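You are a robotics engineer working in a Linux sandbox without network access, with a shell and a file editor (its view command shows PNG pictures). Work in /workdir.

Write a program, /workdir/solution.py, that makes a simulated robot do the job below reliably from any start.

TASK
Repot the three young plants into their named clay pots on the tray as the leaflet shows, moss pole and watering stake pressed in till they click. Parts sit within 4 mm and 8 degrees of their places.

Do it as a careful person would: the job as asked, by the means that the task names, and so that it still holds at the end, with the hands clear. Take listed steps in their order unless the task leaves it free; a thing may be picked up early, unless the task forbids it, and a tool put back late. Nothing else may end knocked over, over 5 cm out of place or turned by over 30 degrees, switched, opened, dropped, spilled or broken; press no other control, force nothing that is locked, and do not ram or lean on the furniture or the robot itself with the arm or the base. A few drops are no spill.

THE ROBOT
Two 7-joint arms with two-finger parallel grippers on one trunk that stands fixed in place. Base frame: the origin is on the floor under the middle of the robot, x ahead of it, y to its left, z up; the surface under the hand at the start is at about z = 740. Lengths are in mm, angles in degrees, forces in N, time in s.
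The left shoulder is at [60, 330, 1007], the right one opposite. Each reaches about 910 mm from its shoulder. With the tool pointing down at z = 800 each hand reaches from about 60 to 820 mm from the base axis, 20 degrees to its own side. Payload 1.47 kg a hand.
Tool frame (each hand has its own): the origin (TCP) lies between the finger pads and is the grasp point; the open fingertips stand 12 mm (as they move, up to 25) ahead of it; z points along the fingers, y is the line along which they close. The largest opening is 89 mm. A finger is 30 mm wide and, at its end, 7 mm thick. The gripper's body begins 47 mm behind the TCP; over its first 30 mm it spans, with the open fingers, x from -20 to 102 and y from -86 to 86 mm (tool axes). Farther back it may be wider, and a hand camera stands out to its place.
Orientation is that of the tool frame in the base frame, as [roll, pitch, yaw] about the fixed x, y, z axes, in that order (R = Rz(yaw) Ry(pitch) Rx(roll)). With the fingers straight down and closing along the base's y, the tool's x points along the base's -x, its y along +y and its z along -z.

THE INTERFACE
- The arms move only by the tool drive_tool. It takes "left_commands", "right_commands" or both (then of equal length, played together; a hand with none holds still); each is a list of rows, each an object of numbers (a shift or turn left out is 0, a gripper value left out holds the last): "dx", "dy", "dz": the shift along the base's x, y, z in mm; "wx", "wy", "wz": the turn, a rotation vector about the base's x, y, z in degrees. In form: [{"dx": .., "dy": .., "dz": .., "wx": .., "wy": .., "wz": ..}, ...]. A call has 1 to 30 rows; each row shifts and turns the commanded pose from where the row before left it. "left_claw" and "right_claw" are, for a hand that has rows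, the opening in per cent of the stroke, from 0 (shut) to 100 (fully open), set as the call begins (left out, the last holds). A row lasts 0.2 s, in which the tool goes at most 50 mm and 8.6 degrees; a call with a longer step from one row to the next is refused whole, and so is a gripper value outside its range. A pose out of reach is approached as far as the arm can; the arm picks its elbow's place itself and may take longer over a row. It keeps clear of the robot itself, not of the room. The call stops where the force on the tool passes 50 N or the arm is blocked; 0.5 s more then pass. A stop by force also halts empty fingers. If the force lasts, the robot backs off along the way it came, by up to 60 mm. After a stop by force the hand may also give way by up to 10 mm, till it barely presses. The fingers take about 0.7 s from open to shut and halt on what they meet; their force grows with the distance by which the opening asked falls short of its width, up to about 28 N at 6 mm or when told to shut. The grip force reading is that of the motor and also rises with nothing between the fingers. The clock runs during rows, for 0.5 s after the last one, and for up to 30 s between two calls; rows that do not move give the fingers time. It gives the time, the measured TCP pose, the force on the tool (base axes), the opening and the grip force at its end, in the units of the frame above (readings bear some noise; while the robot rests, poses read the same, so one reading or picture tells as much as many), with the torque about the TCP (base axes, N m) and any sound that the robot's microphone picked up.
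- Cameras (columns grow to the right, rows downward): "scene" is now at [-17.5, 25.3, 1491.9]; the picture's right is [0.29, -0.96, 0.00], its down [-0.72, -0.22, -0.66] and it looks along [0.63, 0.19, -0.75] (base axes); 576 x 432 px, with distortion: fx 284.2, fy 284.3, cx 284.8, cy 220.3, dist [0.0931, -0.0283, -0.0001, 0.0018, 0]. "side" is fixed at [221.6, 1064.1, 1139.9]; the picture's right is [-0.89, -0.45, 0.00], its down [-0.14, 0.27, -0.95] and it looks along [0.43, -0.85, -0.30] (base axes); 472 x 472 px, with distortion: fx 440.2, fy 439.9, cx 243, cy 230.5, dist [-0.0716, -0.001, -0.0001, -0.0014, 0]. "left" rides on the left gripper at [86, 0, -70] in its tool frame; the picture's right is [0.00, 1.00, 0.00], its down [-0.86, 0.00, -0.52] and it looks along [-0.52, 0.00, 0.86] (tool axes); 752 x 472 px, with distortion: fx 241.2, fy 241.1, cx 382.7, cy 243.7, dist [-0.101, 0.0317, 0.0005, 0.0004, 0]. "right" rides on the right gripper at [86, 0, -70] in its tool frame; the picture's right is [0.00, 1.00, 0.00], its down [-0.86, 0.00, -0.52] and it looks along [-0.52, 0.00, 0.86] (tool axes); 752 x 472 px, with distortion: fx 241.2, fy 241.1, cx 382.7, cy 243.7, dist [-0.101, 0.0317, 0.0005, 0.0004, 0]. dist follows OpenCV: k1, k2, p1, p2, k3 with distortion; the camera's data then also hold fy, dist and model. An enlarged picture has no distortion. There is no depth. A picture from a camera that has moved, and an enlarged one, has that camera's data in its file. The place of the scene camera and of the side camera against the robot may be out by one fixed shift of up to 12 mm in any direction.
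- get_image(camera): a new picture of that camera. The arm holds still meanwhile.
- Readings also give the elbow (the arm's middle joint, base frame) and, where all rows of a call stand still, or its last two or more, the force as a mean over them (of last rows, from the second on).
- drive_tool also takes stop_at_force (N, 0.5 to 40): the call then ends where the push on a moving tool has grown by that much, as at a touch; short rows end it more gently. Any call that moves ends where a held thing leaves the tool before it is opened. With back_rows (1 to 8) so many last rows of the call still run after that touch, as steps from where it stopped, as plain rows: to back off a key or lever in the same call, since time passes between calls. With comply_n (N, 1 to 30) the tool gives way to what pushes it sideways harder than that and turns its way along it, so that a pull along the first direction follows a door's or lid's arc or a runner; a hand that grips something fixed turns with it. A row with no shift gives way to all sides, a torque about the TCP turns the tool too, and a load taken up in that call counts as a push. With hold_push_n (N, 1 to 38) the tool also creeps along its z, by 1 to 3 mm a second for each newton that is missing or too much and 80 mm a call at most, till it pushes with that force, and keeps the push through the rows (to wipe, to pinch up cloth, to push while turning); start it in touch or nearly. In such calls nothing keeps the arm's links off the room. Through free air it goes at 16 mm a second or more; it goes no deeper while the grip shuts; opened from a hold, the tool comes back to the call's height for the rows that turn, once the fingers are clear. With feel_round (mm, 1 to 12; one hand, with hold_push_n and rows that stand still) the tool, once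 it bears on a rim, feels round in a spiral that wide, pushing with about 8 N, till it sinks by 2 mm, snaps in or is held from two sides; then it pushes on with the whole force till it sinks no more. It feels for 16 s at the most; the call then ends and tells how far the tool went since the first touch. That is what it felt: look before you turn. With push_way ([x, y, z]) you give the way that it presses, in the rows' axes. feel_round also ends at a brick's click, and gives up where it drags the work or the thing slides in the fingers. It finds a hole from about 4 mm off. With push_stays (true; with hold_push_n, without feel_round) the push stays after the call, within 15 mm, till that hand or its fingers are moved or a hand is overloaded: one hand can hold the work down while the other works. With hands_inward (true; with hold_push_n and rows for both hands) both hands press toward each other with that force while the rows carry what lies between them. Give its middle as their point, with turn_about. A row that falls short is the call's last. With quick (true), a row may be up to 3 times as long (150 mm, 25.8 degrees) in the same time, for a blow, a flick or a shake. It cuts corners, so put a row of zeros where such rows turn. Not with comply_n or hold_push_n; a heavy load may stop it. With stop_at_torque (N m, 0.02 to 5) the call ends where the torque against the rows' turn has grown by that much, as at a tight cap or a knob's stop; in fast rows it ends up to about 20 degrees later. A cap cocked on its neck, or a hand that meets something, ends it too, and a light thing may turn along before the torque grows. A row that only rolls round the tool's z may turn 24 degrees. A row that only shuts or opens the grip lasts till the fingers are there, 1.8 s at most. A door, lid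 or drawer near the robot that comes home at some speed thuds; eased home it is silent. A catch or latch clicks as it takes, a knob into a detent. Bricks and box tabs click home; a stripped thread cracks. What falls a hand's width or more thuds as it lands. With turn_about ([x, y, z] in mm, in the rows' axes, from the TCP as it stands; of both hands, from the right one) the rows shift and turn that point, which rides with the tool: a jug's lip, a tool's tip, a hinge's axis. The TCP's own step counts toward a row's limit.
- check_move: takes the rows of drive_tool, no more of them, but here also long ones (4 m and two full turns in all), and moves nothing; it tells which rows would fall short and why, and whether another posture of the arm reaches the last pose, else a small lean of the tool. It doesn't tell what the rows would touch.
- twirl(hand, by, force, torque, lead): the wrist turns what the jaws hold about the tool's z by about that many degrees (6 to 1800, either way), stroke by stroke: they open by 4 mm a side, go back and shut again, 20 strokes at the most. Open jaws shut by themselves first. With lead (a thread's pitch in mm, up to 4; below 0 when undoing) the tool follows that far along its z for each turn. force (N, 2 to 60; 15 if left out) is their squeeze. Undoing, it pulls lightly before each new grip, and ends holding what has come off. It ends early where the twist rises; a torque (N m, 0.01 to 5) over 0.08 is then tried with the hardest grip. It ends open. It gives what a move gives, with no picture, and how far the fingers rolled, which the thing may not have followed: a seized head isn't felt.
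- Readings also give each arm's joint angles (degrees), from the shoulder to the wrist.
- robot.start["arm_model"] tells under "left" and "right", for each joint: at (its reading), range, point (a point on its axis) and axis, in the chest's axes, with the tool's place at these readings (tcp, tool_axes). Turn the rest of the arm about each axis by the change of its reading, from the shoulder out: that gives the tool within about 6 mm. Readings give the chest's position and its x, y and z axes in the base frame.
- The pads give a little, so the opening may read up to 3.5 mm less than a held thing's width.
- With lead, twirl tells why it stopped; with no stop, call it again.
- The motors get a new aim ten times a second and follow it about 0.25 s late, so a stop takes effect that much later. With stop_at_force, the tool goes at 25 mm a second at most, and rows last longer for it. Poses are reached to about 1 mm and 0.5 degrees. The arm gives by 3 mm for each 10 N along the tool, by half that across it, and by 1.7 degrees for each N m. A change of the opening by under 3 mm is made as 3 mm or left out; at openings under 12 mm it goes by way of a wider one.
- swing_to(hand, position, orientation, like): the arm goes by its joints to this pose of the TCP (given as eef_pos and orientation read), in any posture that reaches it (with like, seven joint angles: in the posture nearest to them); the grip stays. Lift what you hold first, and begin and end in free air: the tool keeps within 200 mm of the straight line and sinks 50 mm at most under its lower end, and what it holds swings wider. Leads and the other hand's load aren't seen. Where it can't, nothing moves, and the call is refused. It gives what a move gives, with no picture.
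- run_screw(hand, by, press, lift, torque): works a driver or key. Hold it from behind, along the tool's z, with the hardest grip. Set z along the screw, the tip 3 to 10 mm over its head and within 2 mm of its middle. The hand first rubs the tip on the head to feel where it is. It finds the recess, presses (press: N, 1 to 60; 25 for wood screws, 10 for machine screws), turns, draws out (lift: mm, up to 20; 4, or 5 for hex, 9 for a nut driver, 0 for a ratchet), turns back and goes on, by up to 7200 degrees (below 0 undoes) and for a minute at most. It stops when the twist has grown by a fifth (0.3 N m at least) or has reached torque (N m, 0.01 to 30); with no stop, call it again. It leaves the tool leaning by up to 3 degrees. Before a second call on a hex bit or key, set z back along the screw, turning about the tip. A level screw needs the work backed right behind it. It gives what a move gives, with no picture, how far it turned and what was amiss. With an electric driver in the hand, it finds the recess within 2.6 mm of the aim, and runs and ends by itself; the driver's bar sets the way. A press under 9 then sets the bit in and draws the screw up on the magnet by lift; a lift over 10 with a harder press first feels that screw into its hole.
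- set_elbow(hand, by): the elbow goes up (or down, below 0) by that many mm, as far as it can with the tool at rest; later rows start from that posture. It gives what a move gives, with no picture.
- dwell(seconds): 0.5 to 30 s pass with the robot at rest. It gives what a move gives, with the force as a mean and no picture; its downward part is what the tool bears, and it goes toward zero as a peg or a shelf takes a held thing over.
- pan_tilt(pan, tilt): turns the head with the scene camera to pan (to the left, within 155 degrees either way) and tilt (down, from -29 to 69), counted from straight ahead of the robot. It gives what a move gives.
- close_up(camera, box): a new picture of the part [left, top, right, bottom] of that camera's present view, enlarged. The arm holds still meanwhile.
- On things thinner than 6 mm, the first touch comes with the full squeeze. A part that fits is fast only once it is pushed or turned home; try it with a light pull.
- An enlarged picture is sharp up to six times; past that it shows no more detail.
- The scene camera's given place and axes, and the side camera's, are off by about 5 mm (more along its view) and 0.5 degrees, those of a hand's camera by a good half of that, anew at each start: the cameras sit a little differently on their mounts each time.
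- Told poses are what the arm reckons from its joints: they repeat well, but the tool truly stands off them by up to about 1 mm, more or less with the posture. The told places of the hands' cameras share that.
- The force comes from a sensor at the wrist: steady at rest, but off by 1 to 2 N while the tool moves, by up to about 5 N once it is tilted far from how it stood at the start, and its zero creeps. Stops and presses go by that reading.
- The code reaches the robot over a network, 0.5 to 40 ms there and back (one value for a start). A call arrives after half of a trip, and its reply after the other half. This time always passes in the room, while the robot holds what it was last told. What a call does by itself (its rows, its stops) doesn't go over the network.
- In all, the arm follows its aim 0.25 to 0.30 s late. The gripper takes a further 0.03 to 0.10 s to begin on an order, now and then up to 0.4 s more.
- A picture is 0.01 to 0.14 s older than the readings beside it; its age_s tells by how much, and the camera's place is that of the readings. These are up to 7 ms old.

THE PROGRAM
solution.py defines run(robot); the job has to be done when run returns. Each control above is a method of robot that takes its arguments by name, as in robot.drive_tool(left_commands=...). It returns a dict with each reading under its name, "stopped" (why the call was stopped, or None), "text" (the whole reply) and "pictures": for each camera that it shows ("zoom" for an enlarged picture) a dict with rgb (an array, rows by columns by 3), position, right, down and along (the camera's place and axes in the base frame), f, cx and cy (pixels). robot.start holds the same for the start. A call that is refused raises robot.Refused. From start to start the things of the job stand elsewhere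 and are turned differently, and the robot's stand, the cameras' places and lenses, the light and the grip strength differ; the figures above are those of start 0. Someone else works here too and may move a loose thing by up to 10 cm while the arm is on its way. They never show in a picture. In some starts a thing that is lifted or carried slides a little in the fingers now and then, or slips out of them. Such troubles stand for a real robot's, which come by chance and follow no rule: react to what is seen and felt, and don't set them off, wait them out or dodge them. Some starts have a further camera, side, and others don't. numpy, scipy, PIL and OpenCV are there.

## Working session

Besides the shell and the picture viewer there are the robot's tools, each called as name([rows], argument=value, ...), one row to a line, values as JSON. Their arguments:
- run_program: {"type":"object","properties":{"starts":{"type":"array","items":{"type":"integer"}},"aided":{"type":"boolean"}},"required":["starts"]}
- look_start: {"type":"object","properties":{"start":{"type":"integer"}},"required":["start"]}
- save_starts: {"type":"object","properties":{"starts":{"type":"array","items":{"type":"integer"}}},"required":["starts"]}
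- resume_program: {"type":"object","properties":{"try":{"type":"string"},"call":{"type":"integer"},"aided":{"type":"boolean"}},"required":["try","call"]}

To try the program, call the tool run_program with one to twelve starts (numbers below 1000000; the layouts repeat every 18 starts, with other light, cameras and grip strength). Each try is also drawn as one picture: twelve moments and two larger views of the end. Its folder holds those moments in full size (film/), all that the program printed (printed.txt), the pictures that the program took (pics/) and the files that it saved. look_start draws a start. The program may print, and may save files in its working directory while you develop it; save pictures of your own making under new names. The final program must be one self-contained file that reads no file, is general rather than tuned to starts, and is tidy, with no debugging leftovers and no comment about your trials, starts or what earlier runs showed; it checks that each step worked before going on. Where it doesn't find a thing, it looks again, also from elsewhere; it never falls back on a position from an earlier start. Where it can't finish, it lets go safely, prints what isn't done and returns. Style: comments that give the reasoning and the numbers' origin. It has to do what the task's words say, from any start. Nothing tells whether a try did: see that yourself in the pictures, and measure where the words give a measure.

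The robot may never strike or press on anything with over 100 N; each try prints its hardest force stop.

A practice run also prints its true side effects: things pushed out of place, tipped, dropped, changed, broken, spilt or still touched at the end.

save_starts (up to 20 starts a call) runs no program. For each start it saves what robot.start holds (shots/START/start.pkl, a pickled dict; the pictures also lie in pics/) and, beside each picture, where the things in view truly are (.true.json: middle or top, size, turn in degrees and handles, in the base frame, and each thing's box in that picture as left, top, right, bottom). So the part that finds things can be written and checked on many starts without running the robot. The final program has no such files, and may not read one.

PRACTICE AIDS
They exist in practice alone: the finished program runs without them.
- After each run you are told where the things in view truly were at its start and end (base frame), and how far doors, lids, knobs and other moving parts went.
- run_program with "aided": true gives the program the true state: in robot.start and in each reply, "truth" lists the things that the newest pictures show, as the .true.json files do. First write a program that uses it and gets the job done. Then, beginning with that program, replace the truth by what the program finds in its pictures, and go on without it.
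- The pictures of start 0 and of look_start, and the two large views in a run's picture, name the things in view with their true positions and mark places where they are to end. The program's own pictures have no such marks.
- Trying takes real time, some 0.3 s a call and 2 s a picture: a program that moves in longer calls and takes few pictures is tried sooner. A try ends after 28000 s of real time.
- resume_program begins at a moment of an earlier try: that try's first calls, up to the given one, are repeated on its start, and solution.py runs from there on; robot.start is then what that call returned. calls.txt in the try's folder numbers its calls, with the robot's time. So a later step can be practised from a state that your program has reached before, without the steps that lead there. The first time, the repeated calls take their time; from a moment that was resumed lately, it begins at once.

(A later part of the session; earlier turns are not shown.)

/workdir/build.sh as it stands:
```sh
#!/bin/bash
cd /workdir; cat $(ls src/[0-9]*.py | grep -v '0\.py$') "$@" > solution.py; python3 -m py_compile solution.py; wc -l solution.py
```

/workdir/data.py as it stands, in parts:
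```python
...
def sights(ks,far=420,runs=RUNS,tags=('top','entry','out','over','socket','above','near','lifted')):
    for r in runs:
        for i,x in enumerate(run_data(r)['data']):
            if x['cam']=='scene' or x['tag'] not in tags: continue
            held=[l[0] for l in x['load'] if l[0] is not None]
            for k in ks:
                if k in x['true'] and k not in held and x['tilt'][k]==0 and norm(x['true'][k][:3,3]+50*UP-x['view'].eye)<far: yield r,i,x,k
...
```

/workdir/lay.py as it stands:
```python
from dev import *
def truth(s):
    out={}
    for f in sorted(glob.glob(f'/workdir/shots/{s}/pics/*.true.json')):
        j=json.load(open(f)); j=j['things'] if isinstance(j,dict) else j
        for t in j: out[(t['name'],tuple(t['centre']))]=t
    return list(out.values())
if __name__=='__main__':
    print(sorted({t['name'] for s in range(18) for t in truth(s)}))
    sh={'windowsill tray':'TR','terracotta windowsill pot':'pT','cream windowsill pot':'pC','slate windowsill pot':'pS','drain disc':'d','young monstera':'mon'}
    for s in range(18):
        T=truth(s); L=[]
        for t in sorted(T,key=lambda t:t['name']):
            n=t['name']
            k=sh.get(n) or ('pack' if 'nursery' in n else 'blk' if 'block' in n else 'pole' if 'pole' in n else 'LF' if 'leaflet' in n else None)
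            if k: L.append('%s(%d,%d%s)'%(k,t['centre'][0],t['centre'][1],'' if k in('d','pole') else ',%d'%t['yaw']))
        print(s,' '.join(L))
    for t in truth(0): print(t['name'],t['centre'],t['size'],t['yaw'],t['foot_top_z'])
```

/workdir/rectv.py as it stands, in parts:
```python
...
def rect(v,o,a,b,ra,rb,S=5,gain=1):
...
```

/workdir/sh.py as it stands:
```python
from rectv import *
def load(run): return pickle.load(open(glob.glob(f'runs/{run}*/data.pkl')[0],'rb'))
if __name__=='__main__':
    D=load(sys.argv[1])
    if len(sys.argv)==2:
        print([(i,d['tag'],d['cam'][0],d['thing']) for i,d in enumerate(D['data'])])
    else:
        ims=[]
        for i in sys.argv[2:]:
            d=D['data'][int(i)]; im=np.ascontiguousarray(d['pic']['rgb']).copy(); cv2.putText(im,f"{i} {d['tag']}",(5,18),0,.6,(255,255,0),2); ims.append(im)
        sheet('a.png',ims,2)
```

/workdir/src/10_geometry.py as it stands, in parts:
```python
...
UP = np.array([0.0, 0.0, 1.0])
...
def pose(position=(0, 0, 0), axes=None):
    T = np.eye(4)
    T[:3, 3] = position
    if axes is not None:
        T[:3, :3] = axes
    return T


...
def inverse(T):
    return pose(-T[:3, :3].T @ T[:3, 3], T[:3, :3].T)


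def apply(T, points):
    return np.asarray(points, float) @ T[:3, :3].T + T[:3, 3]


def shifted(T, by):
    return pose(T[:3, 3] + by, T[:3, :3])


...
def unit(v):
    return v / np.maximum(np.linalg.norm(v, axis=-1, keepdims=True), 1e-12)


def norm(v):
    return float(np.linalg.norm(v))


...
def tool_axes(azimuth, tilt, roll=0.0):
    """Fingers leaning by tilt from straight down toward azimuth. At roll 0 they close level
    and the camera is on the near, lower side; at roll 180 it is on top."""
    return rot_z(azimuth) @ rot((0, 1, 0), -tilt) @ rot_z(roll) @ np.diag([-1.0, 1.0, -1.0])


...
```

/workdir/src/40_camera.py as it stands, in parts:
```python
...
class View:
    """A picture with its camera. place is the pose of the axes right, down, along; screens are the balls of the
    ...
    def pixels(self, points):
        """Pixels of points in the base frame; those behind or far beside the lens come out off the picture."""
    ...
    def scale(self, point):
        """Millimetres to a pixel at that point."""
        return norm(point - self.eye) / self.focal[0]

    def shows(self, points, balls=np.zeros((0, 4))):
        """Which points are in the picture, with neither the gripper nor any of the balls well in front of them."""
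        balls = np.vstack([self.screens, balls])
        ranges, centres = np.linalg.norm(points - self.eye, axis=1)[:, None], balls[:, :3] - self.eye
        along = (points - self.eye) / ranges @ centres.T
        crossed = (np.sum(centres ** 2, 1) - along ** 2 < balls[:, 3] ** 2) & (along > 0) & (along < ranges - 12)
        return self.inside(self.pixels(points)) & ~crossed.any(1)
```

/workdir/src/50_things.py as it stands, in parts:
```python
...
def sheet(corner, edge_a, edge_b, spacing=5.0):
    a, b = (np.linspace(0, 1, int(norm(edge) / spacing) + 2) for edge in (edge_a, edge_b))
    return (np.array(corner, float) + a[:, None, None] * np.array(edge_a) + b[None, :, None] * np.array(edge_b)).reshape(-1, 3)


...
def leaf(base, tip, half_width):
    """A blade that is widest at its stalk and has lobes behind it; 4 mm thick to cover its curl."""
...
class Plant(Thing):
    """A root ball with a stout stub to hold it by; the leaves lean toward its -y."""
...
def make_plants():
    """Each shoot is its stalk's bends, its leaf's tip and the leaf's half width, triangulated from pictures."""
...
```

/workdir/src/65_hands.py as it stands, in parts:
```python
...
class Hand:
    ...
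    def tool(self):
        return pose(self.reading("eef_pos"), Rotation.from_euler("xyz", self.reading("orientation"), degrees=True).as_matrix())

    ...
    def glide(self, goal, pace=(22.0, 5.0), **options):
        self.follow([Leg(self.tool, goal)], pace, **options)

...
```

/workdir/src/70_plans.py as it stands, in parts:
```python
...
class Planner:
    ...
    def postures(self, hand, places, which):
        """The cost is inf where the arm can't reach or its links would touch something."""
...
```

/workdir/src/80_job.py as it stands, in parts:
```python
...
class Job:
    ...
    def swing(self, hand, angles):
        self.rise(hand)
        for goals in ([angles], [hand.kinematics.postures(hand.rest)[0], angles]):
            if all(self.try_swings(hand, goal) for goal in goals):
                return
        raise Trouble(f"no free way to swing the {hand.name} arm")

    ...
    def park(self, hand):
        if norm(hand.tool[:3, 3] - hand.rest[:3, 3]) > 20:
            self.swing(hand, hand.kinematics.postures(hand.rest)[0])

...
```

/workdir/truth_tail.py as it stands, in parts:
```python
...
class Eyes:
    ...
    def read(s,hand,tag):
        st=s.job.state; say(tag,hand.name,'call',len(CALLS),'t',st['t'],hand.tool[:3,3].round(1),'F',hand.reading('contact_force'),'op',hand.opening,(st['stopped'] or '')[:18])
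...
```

View /workdir/start0/pics/000_scene.png

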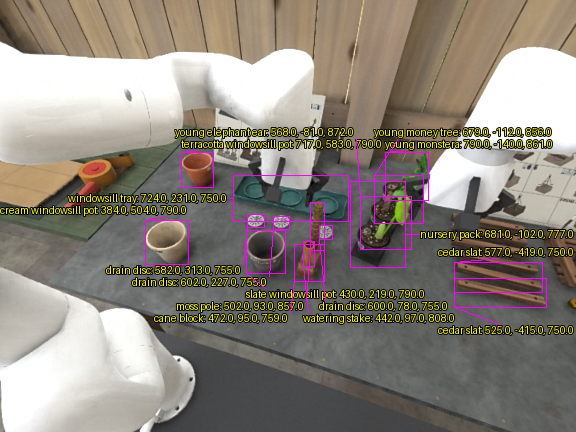

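```bash
cd /workdir && python3 sh.py 023_start0 1 4 5 7 2 3; cat rectv.py dev.py fake.py t10.py | cut -c1-240
```

```text
from dev import *
def rect(v,o,a,b,ra,rb,S=5,gain=1):
    g=np.stack(np.meshgrid(np.arange(*ra,1/S),np.arange(rb[1],rb[0],-1/S)),-1); P=np.array(o,float)+g[...,:1]*np.array(a)+g[...,1:]*np.array(b)
    im=np.clip(cv2.remap(v.rgb,v.pixels(P).astype('f4'),None,cv2.INTER_CUBIC)*1.*gain,0,255).astype('u1'); ov=im.copy()
    for t in range(-300,300,10):
        x=int(round((t-ra[0])*S)); y=int(round((rb[1]-t)*S)); cv2.line(ov,(x,0),(x,9999),(0,255,255)); cv2.line(ov,(0,y),(9999,y),(0,255,255))
    im=cv2.addWeighted(im,.72,ov,.28,0)
    for t in range(-300,300,20):
        x=int(round((t-ra[0])*S)); y=int(round((rb[1]-t)*S)); cv2.putText(im,str(t),(x+1,10),0,.38,(255,255,0)); cv2.putText(im,str(t),(0,y-1),0,.38,(255,255,0))
    return im
def side(v,c,ra,rb,**k):
    d=unit((np.array(c)-v.eye)*(1,1,0)); return rect(v,c,np.cross(d,UP),UP,ra,rb,**k)
def top(v,c,r,**k): return rect(v,c,(0,-1,0),(1,0,0),(-r,r),(-r,r),**k)
def sheet(f,ims,cols=3):
    rows=[]
    for k in range(0,len(ims),cols):
        H=max(i.shape[0] for i in ims[k:k+cols]); rows.append(np.hstack([np.pad(i,((0,H-i.shape[0]),(0,4),(0,0))) for i in ims[k:k+cols]]))
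    W=max(r.shape[1] for r in rows); save(f,np.vstack([np.pad(r,((0,4),(0,W-r.shape[1]),(0,0))) for r in rows]))
import glob,json,pickle,os,sys,time
for _f in sorted(glob.glob('/workdir/src/[0-9]*.py')):
    if not _f.endswith('0.py'): exec(compile(open(_f).read(),_f,'exec'))
np.set_printoptions(precision=2,suppress=True,linewidth=170)
def loadpic(f):
    c=json.load(open(f[:-4]+'.json')); c['rgb']=cv2.imread(f)[...,::-1]; return c
def start(s): return pickle.load(open(f'/workdir/shots/{s}/start.pkl','rb'))
def toolof(r,h): return pose(r[h+'_eef_pos'],Rotation.from_euler('xyz',r[h+'_orientation'],degrees=True).as_matrix())
def save(f,rgb): cv2.imwrite(f,np.clip(rgb,0,255).astype('u1')[...,::-1])
from dev import *
from lay import truth
class Refused(Exception): pass
class Fake:
    Refused=Refused
    def __init__(s,n):
        s.start=start(n); s.st={k:v for k,v in s.start.items() if k!='pictures'}; s.t=0
        s.kin={h:Kinematics(s.start['arm_model'][h],np.array(s.start['chest position'])) for h in('left','right')}
    def drive_tool(s,**k):
        for h in s.kin:
            if h+'_commands' not in k: continue
            T=toolof(s.st,h); q=np.array(s.st[h+'_joint angles']); assert 1<=len(k[h+'_commands'])<=30
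            for r in k[h+'_commands']:
                d=np.array([r.get(a,0) for a in('dx','dy','dz','wx','wy','wz')]); assert norm(d[:3])<=50 and norm(d[3:])<=8.6,d
                N=pose(T[:3,3]+d[:3],Rotation.from_rotvec(d[3:],degrees=True).as_matrix()@T[:3,:3]); s.t+=max(.2,norm(d[:3])/25 if 'stop_at_force' in k else 0)
                tr=s.kin[h].follow(q,Leg(T,N).steps())
                if tr is None: print('   FAKE: fell short'); break
                q=tr[0][-1]; T=N; s.st[h+'_elbow']=tr[1][-1]
            s.st[h+'_eef_pos']=T[:3,3]; s.st[h+'_orientation']=Rotation.from_matrix(T[:3,:3]).as_euler('xyz',degrees=True); s.st[h+'_joint angles']=q
            if h+'_claw' in k: s.st[h+'_opening']=k[h+'_claw']*.888
        s.t+=.5; s.st['stopped']=None; s.st['text']='heard: snap'; s.st['t']=s.t; return dict(s.st)
def fill(b,tr):
    g=lambda n:[t for t in tr if n in t['name']]
    P=lambda t,yaw=None:upright(*t['centre'][:2],t['foot_top_z'][0],t['yaw'] if yaw is None else yaw)
    t=g('tray')[0]; b.tray.T=P(t,wrap(t['yaw']+90,180)-90)
    for p in b.pots: p.T=P(g(p.name.split()[0]+' windowsill')[0])
    for d,t in zip(b.discs,g('disc')): d.T=P(t)
    for p in b.plants:
        t=g(p.name)[0]; p.T=P(t)@pose((0,9.2,0))
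    b.pack.T=upright(*b.plants[1].at[:2],740,yaw_of(b.plants[1].T))
    b.pole.T=P(g('pole')[0]); b.stake.T=P(g('stake')[0]); b.block.T=upright(*(b.pole.at+b.stake.at)[:2]/2,740,bearing(b.pole.at-b.stake.at))
def _swing(s,hand,position,orientation,like):
    s.st[hand+'_eef_pos']=np.array(position); s.st[hand+'_orientation']=np.array(orientation); s.st[hand+'_joint angles']=np.array(like); s.t+=3; s.st['t']=s.t; s.st['stopped']=None; return dict(s.st)
Fake.swing_to=_swing
Fake.pan_tilt=lambda s,**k:dict(s.st)
from fake import *
def describe(m):
    z=m.grip[:3,2]; return '%s%d/%d'%(m.hand.name[0].upper(),round(bearing(z)),round(np.degrees(np.arccos(-z[2]))))
class Eyes:
    def __init__(s,job): s.job=job
    def survey(s):
        j=s.job
        for h in j.hands: h.swing(h.kinematics.postures(h.rest)[0])
        if j.bench.tray.T is None: fill(j.bench,truth(N))
    def before_pick(s,hand,thing): s.thing=thing
    def gripped(s,hand): pass
    def lifted(s,hand): pass
    def before_put(s,hand,move,final): print('  ',hand.load.name[:7],describe(move),'' if final else 'STOP %s %d'%(move.target[:2,3],yaw_of(move.target)),'cpu',round(time.process_time()-T0),end=';')
    def near_put(s,hand): pass
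    def on_top(s,h,t): pass
    def sockets(s): pass
    def seated(s,hand,seat): pass
    def after_put(s,hand,thing): pass
import fake,dev
dev.Job.__init__.__globals__['Eyes']=Eyes
Hand.opening=property(lambda h:h.gape if h.gape else h.rig.mv.width)
_pick=Job.pick
def pick(s,m): s.mv=m; _pick(s,m)
Job.pick=pick
for N in map(int,sys.argv[1:]):
    print('\nstart',N,end=''); T0=time.process_time()
    try: Job(Fake(N)).work()
    except Trouble as e: print('   TROUBLE',e)
```

View /workdir/a.png

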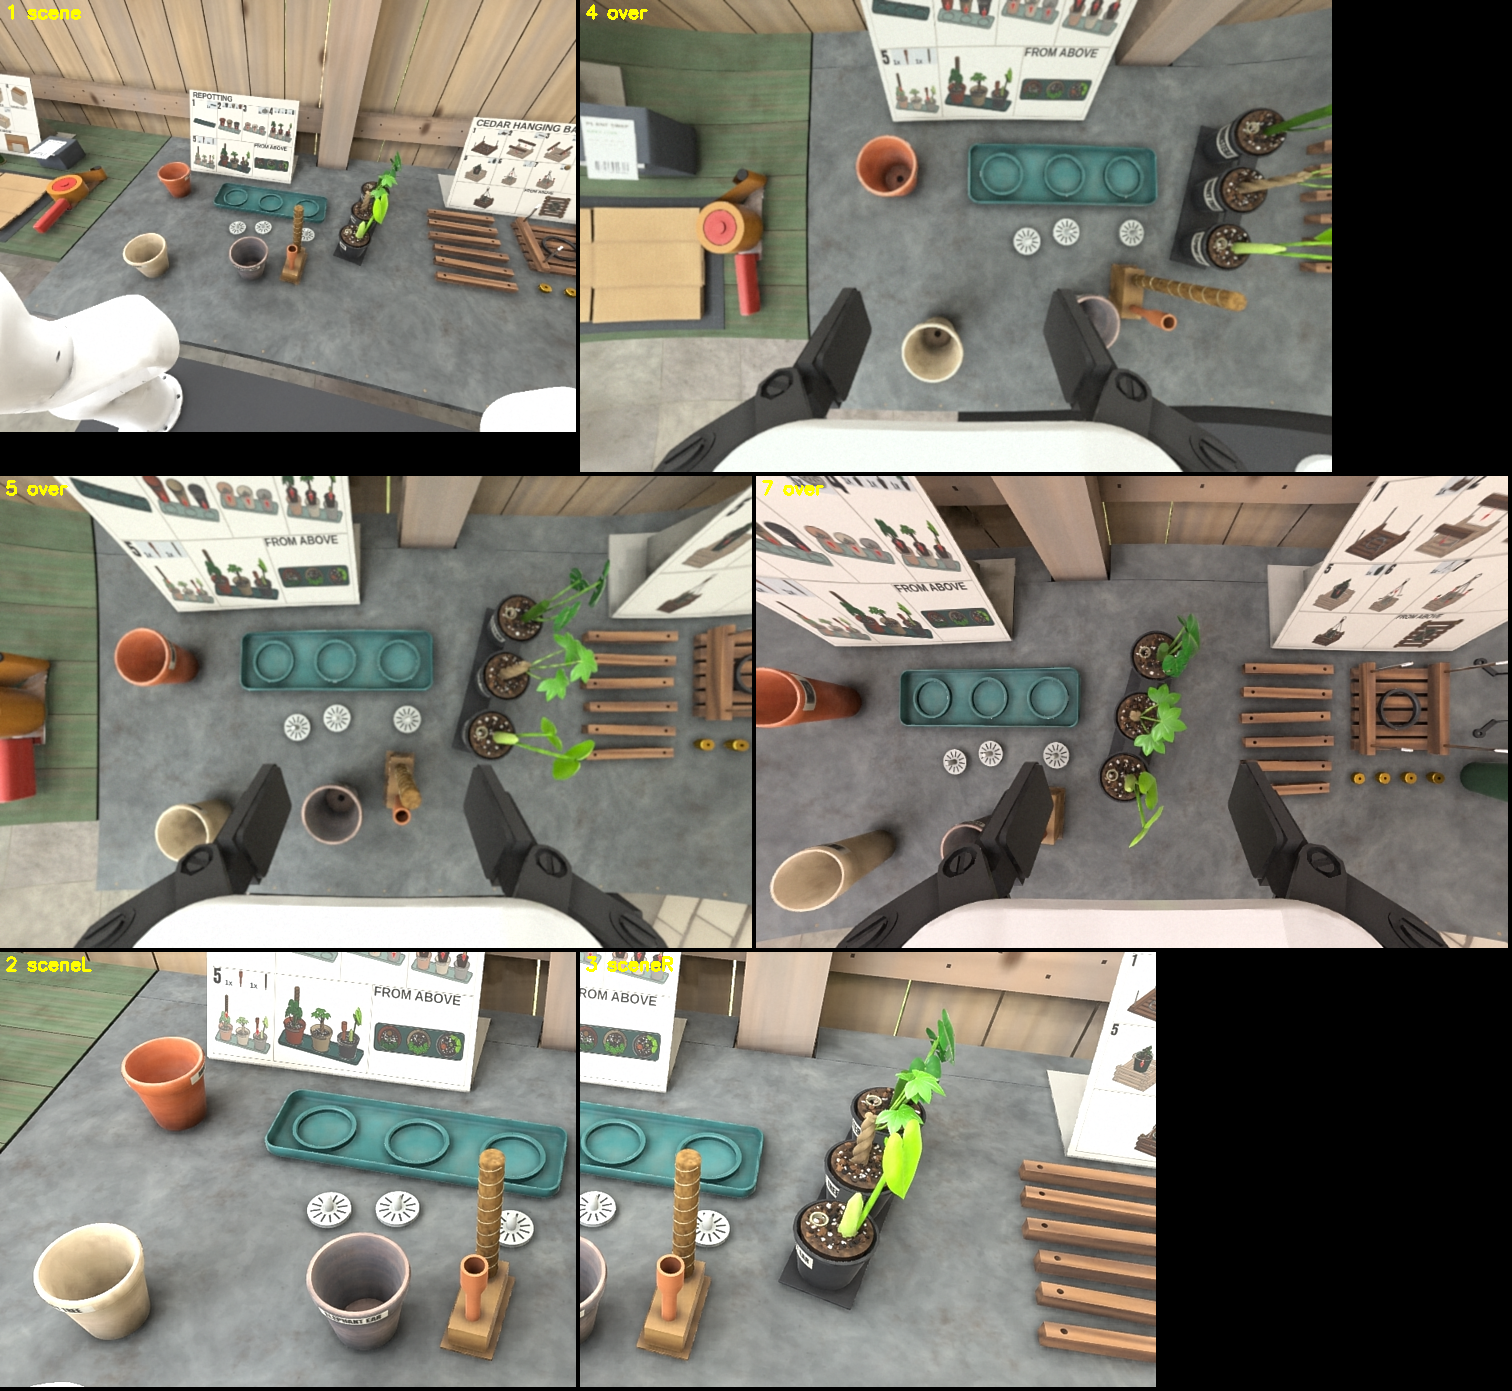

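```bash
cd /workdir && python3 sh.py 023_start0 12 30 48 64 88 89 98 107
```

```text
(no output)
```

View /workdir/a.png

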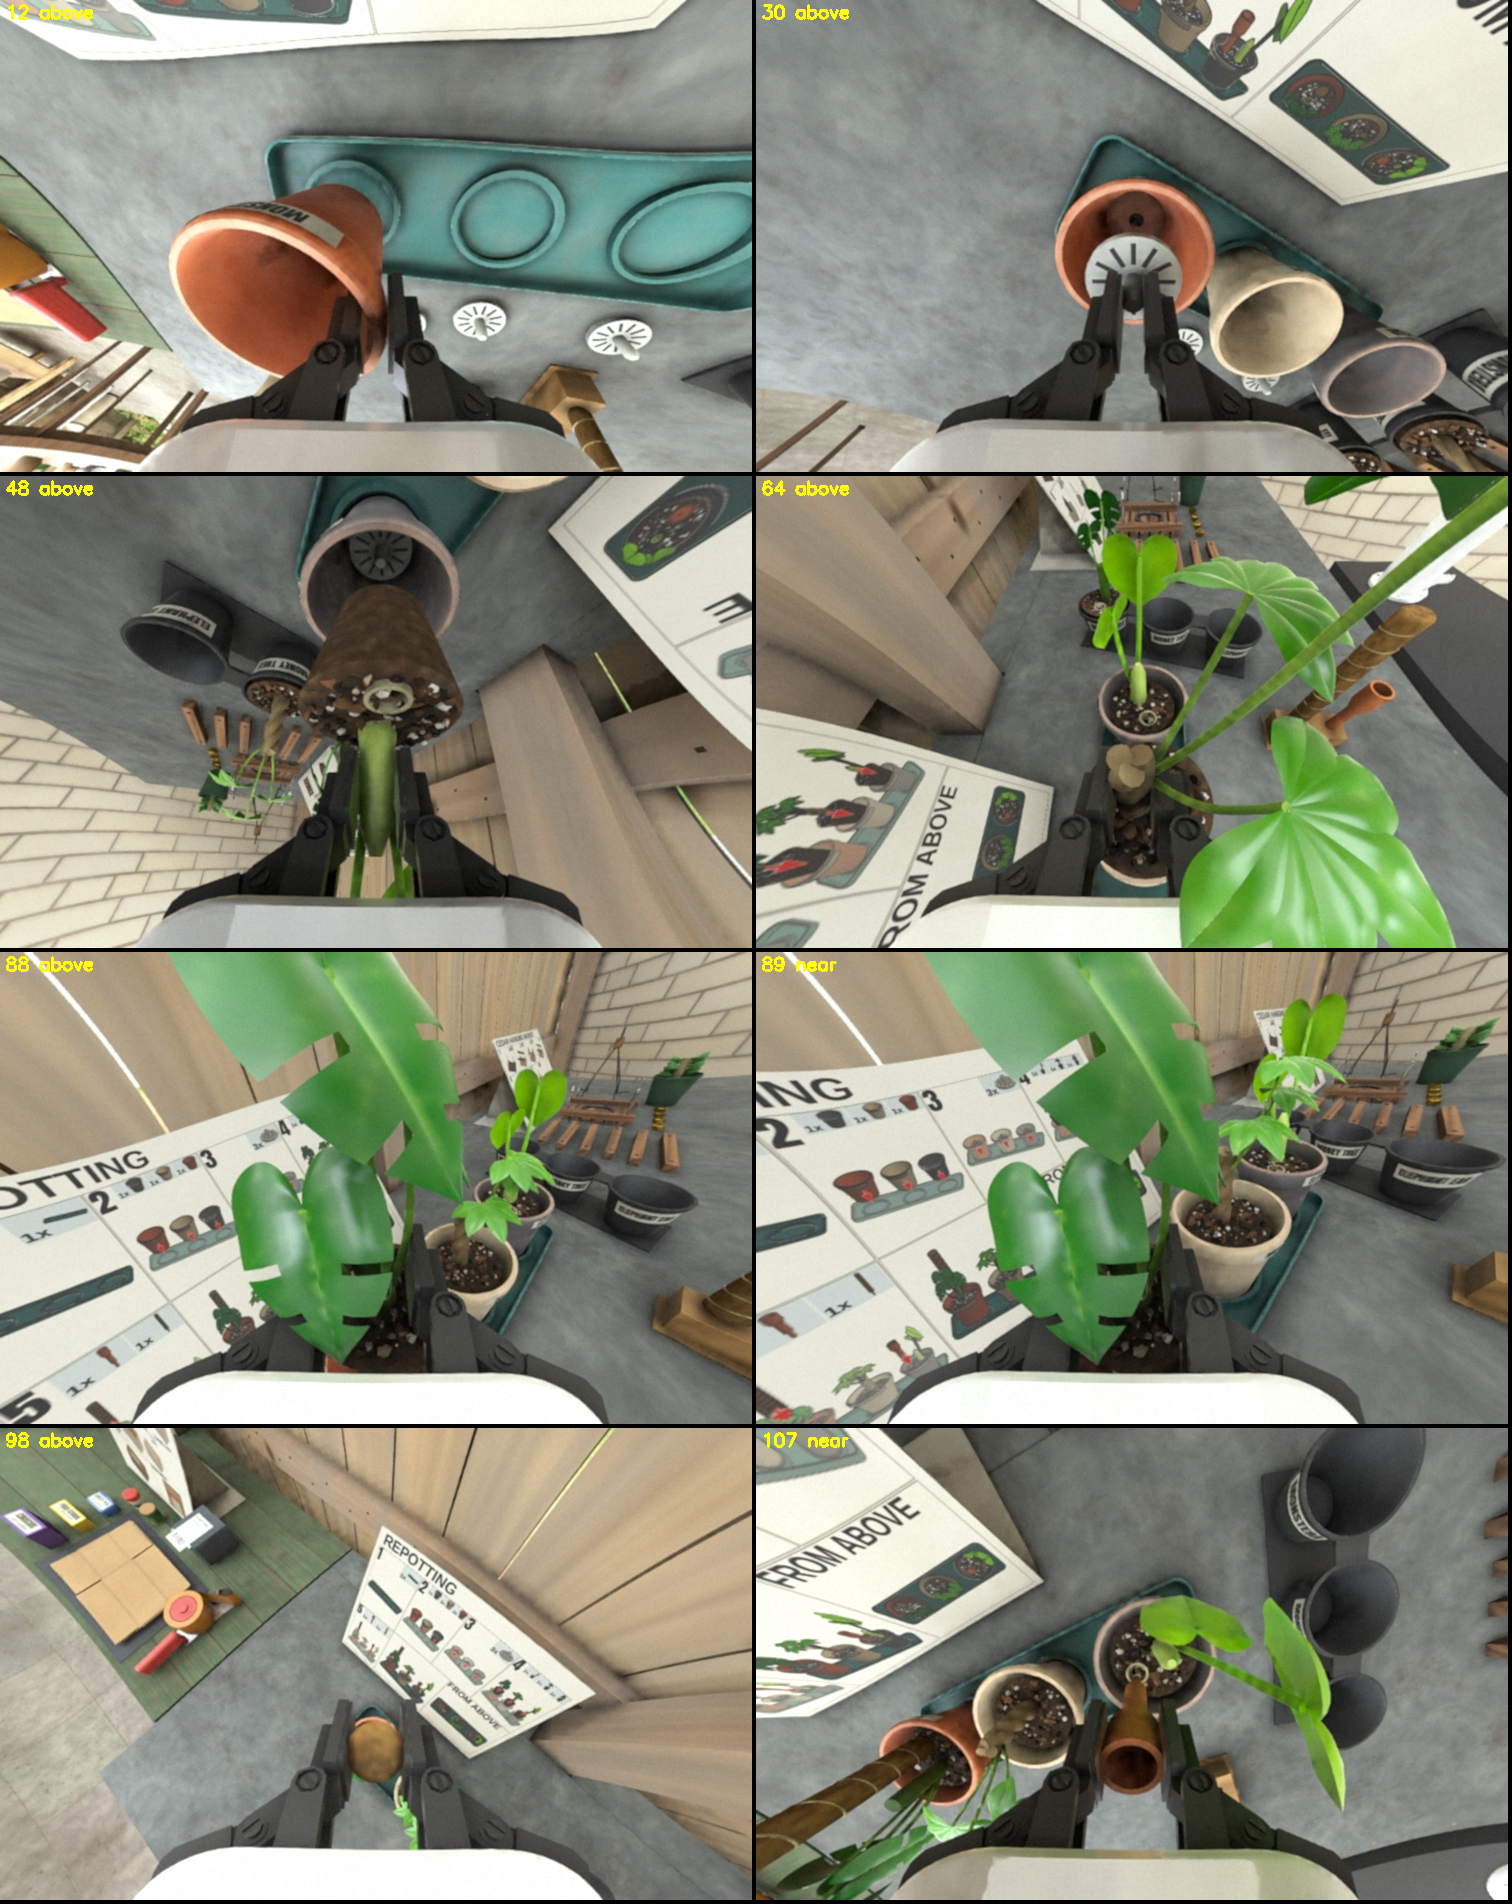

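```bash
cd /workdir && cat > survey_tail.py <<'E'

import pickle, traceback
LOG=[]
class Eyes:
    def __init__(s,job): s.job=job
def fill(b,tr):
    g=lambda n:[t for t in tr if n in t['name']]
def run(robot):
    j=Job(robot)
    def shot(tag,cam,box=None):
        r=robot.get_image(camera=cam) if box is None else robot.close_up(camera=cam,box=[int(b) for b in box])
        LOG.append(dict(tag=tag,cam=cam,thing=None,pic=list(r['pictures'].values())[0],truth=r.get('truth'),state={k:v for k,v in j.state.items() if k not in('pictures','truth')},load=[]))
        return LOG[-1]
    def zoom(x,tag,p,half):
        v=View(x['pic']); c=v.pixels(np.array(p,float)); H,W=v.tone.shape[:2]; h=max(half/v.scale(np.array(p,float)),H/12); w=h*W/H
        c=np.clip(c,(w,h),(W-w,H-h)); return shot(tag,x['cam'],[c[0]-w,c[1]-h,c[0]+w,c[1]+h])
    try:
        for h in j.hands: h.glide(shifted(h.tool,(-20,0,1132-h.tool[2,3])),(40,7))
        for h in j.hands: j.park(h)
        j.state=robot.pan_tilt(pan=12,tilt=48)
        x=shot('scene','scene')
        for t in x['truth']:
            if 'windowsill pot' in t['name']: zoom(x,'label',t['centre'],75)
        L,R=j.hands
        for h,a,b in((L,480,450),(L,480,130),(R,540,-150)):
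            if h is R: j.park(L)
            j.swing(h,h.kinematics.postures(pose((a,b,1150),tool_axes(0,24,180)))[0]); x=shot('over',h.name)
        p=[t for t in x['truth'] if 'young money' in t['name']]
        if p: zoom(x,'packzoom',p[0]['centre'],190)
    except Exception: print(traceback.format_exc()[-400:])
    pickle.dump(dict(start=robot.start,data=LOG),open('data.pkl','wb'))
E
./build.sh survey_tail.py
```

```text
1518 solution.py
```

run_program(starts=[18,19,20,21,22,23,24,25,26], aided=true)

```text
start 18: the program ran to its end; ended at 30 s after 20 calls; force stops 0; side effects: none; picture: runs/024_start18/film.png
truly, at the start (base frame, mm): windowsill tray middle [724.0, 231.0, 750.0], turned -90.0 degrees; terracotta windowsill pot middle [717.0, 583.0, 790.0], turned 16.0 degrees; drain disc middle [582.0, 313.0, 755.0], turned 23.0 degrees; young monstera middle [790.0, -140.0, 861.0], turned -15.0 degrees; cream windowsill pot middle [384.0, 504.0, 790.0], turned -98.0 degrees; drain disc middle [602.0, 227.0, 755.0], turned -93.0 degrees; young money tree middle [679.0, -112.0, 856.0], turned -15.0 degrees; slate windowsill pot middle [430.0, 219.0, 790.0], turned -81.0 degrees; drain disc middle [600.0, 78.0, 755.0], turned -71.0 degrees; young elephant ear middle [568.0, -81.0, 872.0], turned -15.0 degrees; moss pole middle [502.0, 93.0, 857.0], turned -94.0 degrees; watering stake middle [442.0, 97.0, 808.0], turned -94.0 degrees; cane block middle [472.0, 95.0, 759.0], turned -94.0 degrees; nursery pack middle [681.0, -102.0, 777.0], turned -105.0 degrees
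truly, at the end (base frame, mm): windowsill tray middle [724.0, 231.0, 750.0], turned -90.0 degrees; terracotta windowsill pot middle [717.0, 583.0, 790.0], turned 16.0 degrees; drain disc middle [582.0, 313.0, 755.0], turned 23.0 degrees; young monstera middle [790.0, -140.0, 861.0], turned -15.0 degrees; cream windowsill pot middle [384.0, 504.0, 790.0], turned -98.0 degrees; drain disc middle [602.0, 227.0, 755.0], turned -93.0 degrees; young money tree middle [679.0, -112.0, 856.0], turned -15.0 degrees; slate windowsill pot middle [430.0, 219.0, 790.0], turned -81.0 degrees; drain disc middle [600.0, 78.0, 755.0], turned -71.0 degrees; young elephant ear middle [568.0, -81.0, 872.0], turned -15.0 degrees; moss pole middle [502.0, 93.0, 857.0], turned -94.0 degrees; watering stake middle [442.0, 97.0, 808.0], turned -94.0 degrees; nursery pack middle [681.0, -102.0, 777.0], turned -105.0 degrees

start 19: the program ran to its end; ended at 29 s after 20 calls; force stops 0; side effects: none; picture: runs/024_start19/film.png
truly, at the start (base frame, mm): windowsill tray middle [728.0, 67.0, 750.0], turned -89.0 degrees; terracotta windowsill pot middle [740.0, 418.0, 790.0], turned -91.0 degrees; drain disc middle [550.0, 157.0, 755.0], turned 18.0 degrees; young monstera middle [797.0, -236.0, 861.0], turned 24.0 degrees; cream windowsill pot middle [482.0, 494.0, 790.0], turned 152.0 degrees; drain disc middle [586.0, 14.0, 755.0], turned -6.0 degrees; young money tree middle [692.0, -284.0, 856.0], turned 24.0 degrees; slate windowsill pot middle [418.0, 184.0, 790.0], turned -19.0 degrees; drain disc middle [386.0, -42.0, 755.0], turned -78.0 degrees; young elephant ear middle [587.0, -330.0, 872.0], turned 24.0 degrees; moss pole middle [589.0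, -92.0, 857.0], turned -93.0 degrees; watering stake middle [529.0, -88.0, 808.0], turned -93.0 degrees; cane block middle [559.0, -90.0, 759.0], turned -93.0 degrees; nursery pack middle [688.0, -275.0, 777.0], turned -66.0 degrees
truly, at the end (base frame, mm): windowsill tray middle [728.0, 67.0, 750.0], turned -89.0 degrees; terracotta windowsill pot middle [740.0, 418.0, 790.0], turned -91.0 degrees; drain disc middle [550.0, 157.0, 755.0], turned 18.0 degrees; young monstera middle [797.0, -236.0, 861.0], turned 24.0 degrees; cream windowsill pot middle [482.0, 494.0, 790.0], turned 152.0 degrees; drain disc middle [586.0, 14.0, 755.0], turned -6.0 degrees; young money tree middle [692.0, -284.0, 856.0], turned 24.0 degrees; slate windowsill pot middle [418.0, 184.0, 790.0], turned -19.0 degrees; drain disc middle [386.0, -42.0, 755.0], turned -78.0 degrees; young elephant ear middle [587.0, -330.0, 872.0], turned 24.0 degrees; moss pole middle [589.0, -92.0, 857.0], turned -93.0 degrees; watering stake middle [529.0, -88.0, 808.0], turned -93.0 degrees; cane block middle [559.0, -90.0, 759.0], turned -93.0 degrees; nursery pack middle [688.0, -275.0, 777.0], turned -66.0 degrees

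start 20: the program ran to its end; ended at 29 s after 20 calls; force stops 0; side effects: none; picture: runs/024_start20/film.png
truly, at the start (base frame, mm): windowsill tray middle [707.0, 206.0, 750.0], turned -90.0 degrees; terracotta windowsill pot middle [707.0, 539.0, 790.0], turned 10.0 degrees; drain disc middle [494.0, 525.0, 755.0], turned 143.0 degrees; young monstera middle [812.0, -101.0, 861.0], turned 5.0 degrees; cream windowsill pot middle [495.0, 410.0, 790.0], turned -89.0 degrees; drain disc middle [567.0, 211.0, 755.0], turned 15.0 degrees; young money tree middle [698.0, -113.0, 856.0], turned 5.0 degrees; slate windowsill pot middle [416.0, 256.0, 790.0], turned -56.0 degrees; drain disc middle [453.0, 123.0, 755.0], turned 149.0 degrees; young elephant ear middle [583.0, -123.0, 872.0], turned 5.0 degrees; moss pole middle [594.0, 27.0, 857.0], turned -96.0 degrees; watering stake middle [534.0, 33.0, 808.0], turned -96.0 degrees; cedar slat middle [525.0, -415.0, 750.0], turned -88.0 degrees; cane block middle [564.0, 30.0, 759.0], turned -96.0 degrees; nursery pack middle [697.0, -103.0, 777.0], turned -85.0 degrees; cedar slat middle [577.0, -419.0, 750.0], turned -91.0 degrees
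truly, at the end (base frame, mm): windowsill tray middle [707.0, 206.0, 750.0], turned -90.0 degrees; terracotta windowsill pot middle [707.0, 539.0, 790.0], turned 10.0 degrees; drain disc middle [494.0, 525.0, 755.0], turned 143.0 degrees; young monstera middle [812.0, -101.0, 861.0], turned 5.0 degrees; cream windowsill pot middle [495.0, 410.0, 790.0], turned -89.0 degrees; drain disc middle [567.0, 211.0, 755.0], turned 15.0 degrees; young money tree middle [698.0, -113.0, 856.0], turned 5.0 degrees; slate windowsill pot middle [416.0, 256.0, 790.0], turned -56.0 degrees; drain disc middle [453.0, 123.0, 755.0], turned 149.0 degrees; young elephant ear middle [583.0, -123.0, 872.0], turned 5.0 degrees; moss pole middle [594.0, 27.0, 857.0], turned -96.0 degrees; watering stake middle [534.0, 33.0, 808.0], turned -96.0 degrees; nursery pack middle [697.0, -103.0, 777.0], turned -85.0 degrees; cane block middle [564.0, 30.0, 759.0], turned -96.0 degrees

start 21: the program ran to its end; ended at 28 s after 19 calls; force stops 0; side effects: none; picture: runs/024_start21/film.png
truly, at the start (base frame, mm): windowsill tray middle [734.0, 100.0, 750.0], turned -93.0 degrees; terracotta windowsill pot middle [733.0, 515.0, 790.0], turned -88.0 degrees; drain disc middle [579.0, 96.0, 755.0], turned -100.0 degrees; young monstera middle [748.0, -232.0, 861.0], turned -3.0 degrees; cream windowsill pot middle [553.0, 427.0, 790.0], turned -30.0 degrees; drain disc middle [506.0, 4.0, 755.0], turned -85.0 degrees; young money tree middle [634.0, -226.0, 856.0], turned -3.0 degrees; slate windowsill pot middle [472.0, 270.0, 790.0], turned -103.0 degrees; drain disc middle [452.0, 136.0, 755.0], turned -75.0 degrees; young elephant ear middle [519.0, -218.0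, 872.0], turned -3.0 degrees; moss pole middle [594.0, -109.0, 857.0], turned -101.0 degrees; watering stake middle [535.0, -98.0, 808.0], turned -101.0 degrees; cane block middle [565.0, -104.0, 759.0], turned -101.0 degrees; nursery pack middle [634.0, -216.0, 777.0], turned -93.0 degrees
truly, at the end (base frame, mm): windowsill tray middle [734.0, 100.0, 750.0], turned -93.0 degrees; terracotta windowsill pot middle [733.0, 515.0, 790.0], turned -88.0 degrees; drain disc middle [579.0, 96.0, 755.0], turned -100.0 degrees; young monstera middle [748.0, -232.0, 861.0], turned -3.0 degrees; cream windowsill pot middle [553.0, 427.0, 790.0], turned -30.0 degrees; drain disc middle [506.0, 4.0, 755.0], turned -85.0 degrees; young money tree middle [634.0, -226.0, 856.0], turned -3.0 degrees; slate windowsill pot middle [472.0, 270.0, 790.0], turned -103.0 degrees; drain disc middle [452.0, 136.0, 755.0], turned -75.0 degrees; young elephant ear middle [519.0, -218.0, 872.0], turned -3.0 degrees; moss pole middle [594.0, -109.0, 857.0], turned -101.0 degrees; watering stake middle [535.0, -98.0, 808.0], turned -101.0 degrees; cane block middle [565.0, -104.0, 759.0], turned -101.0 degrees; nursery pack middle [634.0, -216.0, 777.0], turned -93.0 degrees

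start 22: the program ran to its end; ended at 28 s after 19 calls; force stops 0; side effects: none; picture: runs/024_start22/film.png
truly, at the start (base frame, mm): windowsill tray middle [726.0, 153.0, 750.0], turned -89.0 degrees; terracotta windowsill pot middle [681.0, 556.0, 790.0], turned 20.0 degrees; drain disc middle [586.0, 183.0, 755.0], turned 4.0 degrees; young monstera middle [715.0, -182.0, 861.0], turned 12.0 degrees; cream windowsill pot middle [395.0, 428.0, 790.0], turned 117.0 degrees; drain disc middle [494.0, 128.0, 755.0], turned 69.0 degrees; young money tree middle [604.0, -207.0, 856.0], turned 12.0 degrees; slate windowsill pot middle [459.0, 266.0, 790.0], turned -101.0 degrees; drain disc middle [584.0, 66.0, 755.0], turned -17.0 degrees; young elephant ear middle [491.0, -230.0, 872.0], turned 12.0 degrees; moss pole middle [524.0, -30.0, 857.0], turned -84.0 degrees; watering stake middle [464.0, -36.0, 808.0], turned -84.0 degrees; cane block middle [494.0, -33.0, 759.0], turned -84.0 degrees; nursery pack middle [602.0, -197.0, 777.0], turned -78.0 degrees
truly, at the end (base frame, mm): windowsill tray middle [726.0, 153.0, 750.0], turned -89.0 degrees; terracotta windowsill pot middle [681.0, 556.0, 790.0], turned 20.0 degrees; drain disc middle [586.0, 183.0, 755.0], turned 4.0 degrees; young monstera middle [715.0, -182.0, 861.0], turned 12.0 degrees; cream windowsill pot middle [395.0, 428.0, 790.0], turned 117.0 degrees; drain disc middle [494.0, 128.0, 755.0], turned 69.0 degrees; young money tree middle [604.0, -207.0, 856.0], turned 12.0 degrees; slate windowsill pot middle [459.0, 266.0, 790.0], turned -101.0 degrees; drain disc middle [584.0, 66.0, 755.0], turned -17.0 degrees; young elephant ear middle [491.0, -230.0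, 872.0], turned 12.0 degrees; moss pole middle [524.0, -30.0, 857.0], turned -84.0 degrees; watering stake middle [464.0, -36.0, 808.0], turned -84.0 degrees; nursery pack middle [602.0, -197.0, 777.0], turned -78.0 degrees; cane block middle [494.0, -33.0, 759.0], turned -84.0 degrees

start 23: the program ran to its end; ended at 29 s after 19 calls; force stops 0; side effects: none; picture: runs/024_start23/film.png
truly, at the start (base frame, mm): windowsill tray middle [708.0, 243.0, 750.0], turned -88.0 degrees; terracotta windowsill pot middle [683.0, 608.0, 790.0], turned -29.0 degrees; drain disc middle [537.0, 303.0, 755.0], turned -140.0 degrees; young monstera middle [811.0, -164.0, 861.0], turned -21.0 degrees; cream windowsill pot middle [477.0, 608.0, 790.0], turned -3.0 degrees; drain disc middle [397.0, 219.0, 755.0], turned 0.0 degrees; young money tree middle [704.0, -123.0, 856.0], turned -21.0 degrees; slate windowsill pot middle [456.0, 458.0, 790.0], turned -176.0 degrees; drain disc middle [492.0, -24.0, 755.0], turned -13.0 degrees; young elephant ear middle [597.0, -80.0, 872.0], turned -21.0 degrees; moss pole middle [535.0, 137.0, 857.0], turned -99.0 degrees; watering stake middle [476.0, 146.0, 808.0], turned -99.0 degrees; cane block middle [505.0, 141.0, 759.0], turned -99.0 degrees; nursery pack middle [708.0, -114.0, 777.0], turned -111.0 degrees; cedar slat middle [525.0, -415.0, 750.0], turned -88.0 degrees; cedar slat middle [577.0, -419.0, 750.0], turned -91.0 degrees
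truly, at the end (base frame, mm): windowsill tray middle [708.0, 243.0, 750.0], turned -88.0 degrees; terracotta windowsill pot middle [683.0, 608.0, 790.0], turned -29.0 degrees; drain disc middle [537.0, 303.0, 755.0], turned -140.0 degrees; young monstera middle [811.0, -164.0, 861.0], turned -21.0 degrees; cream windowsill pot middle [477.0, 608.0, 790.0], turned -3.0 degrees; drain disc middle [397.0, 219.0, 755.0], turned 0.0 degrees; young money tree middle [704.0, -123.0, 856.0], turned -21.0 degrees; slate windowsill pot middle [456.0, 458.0, 790.0], turned -176.0 degrees; drain disc middle [492.0, -24.0, 755.0], turned -13.0 degrees; young elephant ear middle [597.0, -80.0, 872.0], turned -21.0 degrees; moss pole middle [535.0, 137.0, 857.0], turned -99.0 degrees; watering stake middle [476.0, 146.0, 808.0], turned -99.0 degrees; nursery pack middle [708.0, -114.0, 777.0], turned -111.0 degrees

start 24: the program ran to its end; ended at 29 s after 20 calls; force stops 0; side effects: none; picture: runs/024_start24/film.png
truly, at the start (base frame, mm): windowsill tray middle [708.0, 133.0, 750.0], turned -90.0 degrees; terracotta windowsill pot middle [708.0, 437.0, 790.0], turned 170.0 degrees; drain disc middle [379.0, 15.0, 755.0], turned -104.0 degrees; young monstera middle [682.0, -172.0, 861.0], turned 6.0 degrees; cream windowsill pot middle [439.0, 461.0, 790.0], turned 96.0 degrees; drain disc middle [557.0, 98.0, 755.0], turned 175.0 degrees; young money tree middle [568.0, -186.0, 856.0], turned 6.0 degrees; slate windowsill pot middle [523.0, 264.0, 790.0], turned 46.0 degrees; drain disc middle [860.0, -30.0, 755.0], turned 93.0 degrees; young elephant ear middle [453.0, -197.0, 872.0], turned 6.0 degrees; moss pole middle [586.0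, -40.0, 857.0], turned -99.0 degrees; watering stake middle [527.0, -31.0, 808.0], turned -99.0 degrees; nursery pack middle [567.0, -176.0, 777.0], turned -84.0 degrees; cane block middle [556.0, -36.0, 759.0], turned -99.0 degrees; cedar slat middle [525.0, -515.0, 750.0], turned -88.0 degrees; cedar slat middle [577.0, -519.0, 750.0], turned -91.0 degrees
truly, at the end (base frame, mm): windowsill tray middle [708.0, 133.0, 750.0], turned -90.0 degrees; terracotta windowsill pot middle [708.0, 437.0, 790.0], turned 170.0 degrees; drain disc middle [379.0, 15.0, 755.0], turned -104.0 degrees; young monstera middle [682.0, -172.0, 861.0], turned 6.0 degrees; cream windowsill pot middle [439.0, 461.0, 790.0], turned 96.0 degrees; drain disc middle [557.0, 98.0, 755.0], turned 175.0 degrees; young money tree middle [568.0, -186.0, 856.0], turned 6.0 degrees; slate windowsill pot middle [523.0, 264.0, 790.0], turned 46.0 degrees; drain disc middle [860.0, -30.0, 755.0], turned 93.0 degrees; young elephant ear middle [453.0, -197.0, 872.0], turned 6.0 degrees; moss pole middle [586.0, -40.0, 857.0], turned -99.0 degrees; watering stake middle [527.0, -31.0, 808.0], turned -99.0 degrees; nursery pack middle [567.0, -176.0, 777.0], turned -84.0 degrees; cane block middle [556.0, -36.0, 759.0], turned -99.0 degrees

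start 25: the program ran to its end; ended at 30 s after 20 calls; force stops 0; side effects: none; picture: runs/024_start25/film.png
truly, at the start (base frame, mm): windowsill tray middle [729.0, 95.0, 750.0], turned -91.0 degrees; terracotta windowsill pot middle [722.0, 425.0, 790.0], turned 166.0 degrees; drain disc middle [593.0, 136.0, 755.0], turned -7.0 degrees; young monstera middle [831.0, -211.0, 861.0], turned 13.0 degrees; cream windowsill pot middle [599.0, 571.0, 790.0], turned 5.0 degrees; drain disc middle [599.0, 456.0, 755.0], turned -111.0 degrees; young money tree middle [720.0, -239.0, 856.0], turned 13.0 degrees; slate windowsill pot middle [493.0, 253.0, 790.0], turned 94.0 degrees; drain disc middle [552.0, 41.0, 755.0], turned -136.0 degrees; young elephant ear middle [608.0, -261.0, 872.0], turned 13.0 degrees; moss pole middle [542.0, -58.0, 857.0], turned -86.0 degrees; watering stake middle [482.0, -63.0, 808.0], turned -86.0 degrees; nursery pack middle [718.0, -229.0, 777.0], turned -77.0 degrees; cedar slat middle [577.0, -519.0, 750.0], turned -91.0 degrees; cedar slat middle [525.0, -515.0, 750.0], turned -88.0 degrees; cedar slat middle [629.0, -523.0, 750.0], turned -89.0 degrees
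truly, at the end (base frame, mm): windowsill tray middle [729.0, 95.0, 750.0], turned -91.0 degrees; terracotta windowsill pot middle [722.0, 425.0, 790.0], turned 166.0 degrees; drain disc middle [593.0, 136.0, 755.0], turned -7.0 degrees; young monstera middle [831.0, -211.0, 861.0], turned 13.0 degrees; cream windowsill pot middle [599.0, 571.0, 790.0], turned 5.0 degrees; drain disc middle [599.0, 456.0, 755.0], turned -111.0 degrees; young money tree middle [720.0, -239.0, 856.0], turned 13.0 degrees; slate windowsill pot middle [493.0, 253.0, 790.0], turned 94.0 degrees; drain disc middle [552.0, 41.0, 755.0], turned -136.0 degrees; young elephant ear middle [608.0, -261.0, 872.0], turned 13.0 degrees; moss pole middle [542.0, -58.0, 857.0], turned -86.0 degrees; watering stake middle [482.0, -63.0, 808.0], turned -86.0 degrees; cane block middle [512.0, -60.0, 759.0], turned -86.0 degrees; nursery pack middle [718.0, -229.0, 777.0], turned -77.0 degrees

start 26: the program ran to its end; ended at 27 s after 19 calls; force stops 0; side effects: none; picture: runs/024_start26/film.png
truly, at the start (base frame, mm): windowsill tray middle [739.0, 149.0, 750.0], turned -90.0 degrees; terracotta windowsill pot middle [722.0, 512.0, 790.0], turned 61.0 degrees; drain disc middle [604.0, 173.0, 755.0], turned -25.0 degrees; young monstera middle [826.0, -283.0, 861.0], turned -20.0 degrees; cream windowsill pot middle [490.0, 503.0, 790.0], turned -81.0 degrees; drain disc middle [589.0, 83.0, 755.0], turned -105.0 degrees; young money tree middle [718.0, -245.0, 856.0], turned -20.0 degrees; slate windowsill pot middle [505.0, 326.0, 790.0], turned -87.0 degrees; drain disc middle [459.0, 84.0, 755.0], turned 105.0 degrees; young elephant ear middle [610.0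, -205.0, 872.0], turned -20.0 degrees; moss pole middle [617.0, -48.0, 857.0], turned -67.0 degrees; watering stake middle [562.0, -72.0, 808.0], turned -67.0 degrees; cane block middle [590.0, -60.0, 759.0], turned -67.0 degrees; cedar slat middle [525.0, -515.0, 750.0], turned -88.0 degrees
truly, at the end (base frame, mm): windowsill tray middle [739.0, 149.0, 750.0], turned -90.0 degrees; terracotta windowsill pot middle [722.0, 512.0, 790.0], turned 61.0 degrees; drain disc middle [604.0, 173.0, 755.0], turned -25.0 degrees; young monstera middle [826.0, -283.0, 861.0], turned -20.0 degrees; cream windowsill pot middle [490.0, 503.0, 790.0], turned -81.0 degrees; drain disc middle [589.0, 83.0, 755.0], turned -105.0 degrees; young money tree middle [718.0, -245.0, 856.0], turned -20.0 degrees; slate windowsill pot middle [505.0, 326.0, 790.0], turned -87.0 degrees; drain disc middle [459.0, 84.0, 755.0], turned 105.0 degrees; young elephant ear middle [610.0, -205.0, 872.0], turned -20.0 degrees; moss pole middle [617.0, -48.0, 857.0], turned -67.0 degrees; watering stake middle [562.0, -72.0, 808.0], turned -67.0 degrees; cane block middle [590.0, -60.0, 759.0], turned -67.0 degrees; nursery pack middle [722.0, -236.0, 777.0], turned -110.0 degrees
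```

```bash
cd /workdir && cat > t28.py <<'E'
from data import *
import re
src=open('src/50_things.py').read()
_P=Plant.__init__
def init(s,name,stub,top,girths,shoots,holds): s.shoots=shoots; _P(s,name,stub,top,girths,shoots,holds)
Plant.__init__=init
PL=make_plants(); ims=[]
for k,p in zip((9,10,11),PL):
    for joints,tip,hw in p.shoots:
        base=np.array(joints[-1],float); rib=np.array(tip)-base; side=unit(np.cross(rib,UP)); n=unit(np.cross(rib,side)); c=[]
        for r,i,x,kk in sights([k],330):
            T=x['true'][k]; e=apply(inverse(T),x['view'].eye); d=e-(base+rib/3)
            pts=apply(T,leaf(base,tip,hw)[::7])
            if x['view'].shows(pts).mean()>.97: c.append((abs(unit(d)@n)**3/(norm(d)+60),r,i,x))
        c.sort(key=lambda t:-t[0])
        for _,r,i,x in (c[0],c[min(4,len(c)-1)]):
            T=x['true'][k]; R=T[:3,:3]
            ims.append(rect(x['view'],apply(T,base),R@side,R@unit(rib),(-40,40),(-30,70),S=4,gain=1.2)); cv2.putText(ims[-1],f'{r[4:]} {i} L={norm(rib):.0f}',(90,390),0,.5,(255,255,0))
sheet('a.png',ims,4)
E
python3 t28.py
```

```text
(no output)
```

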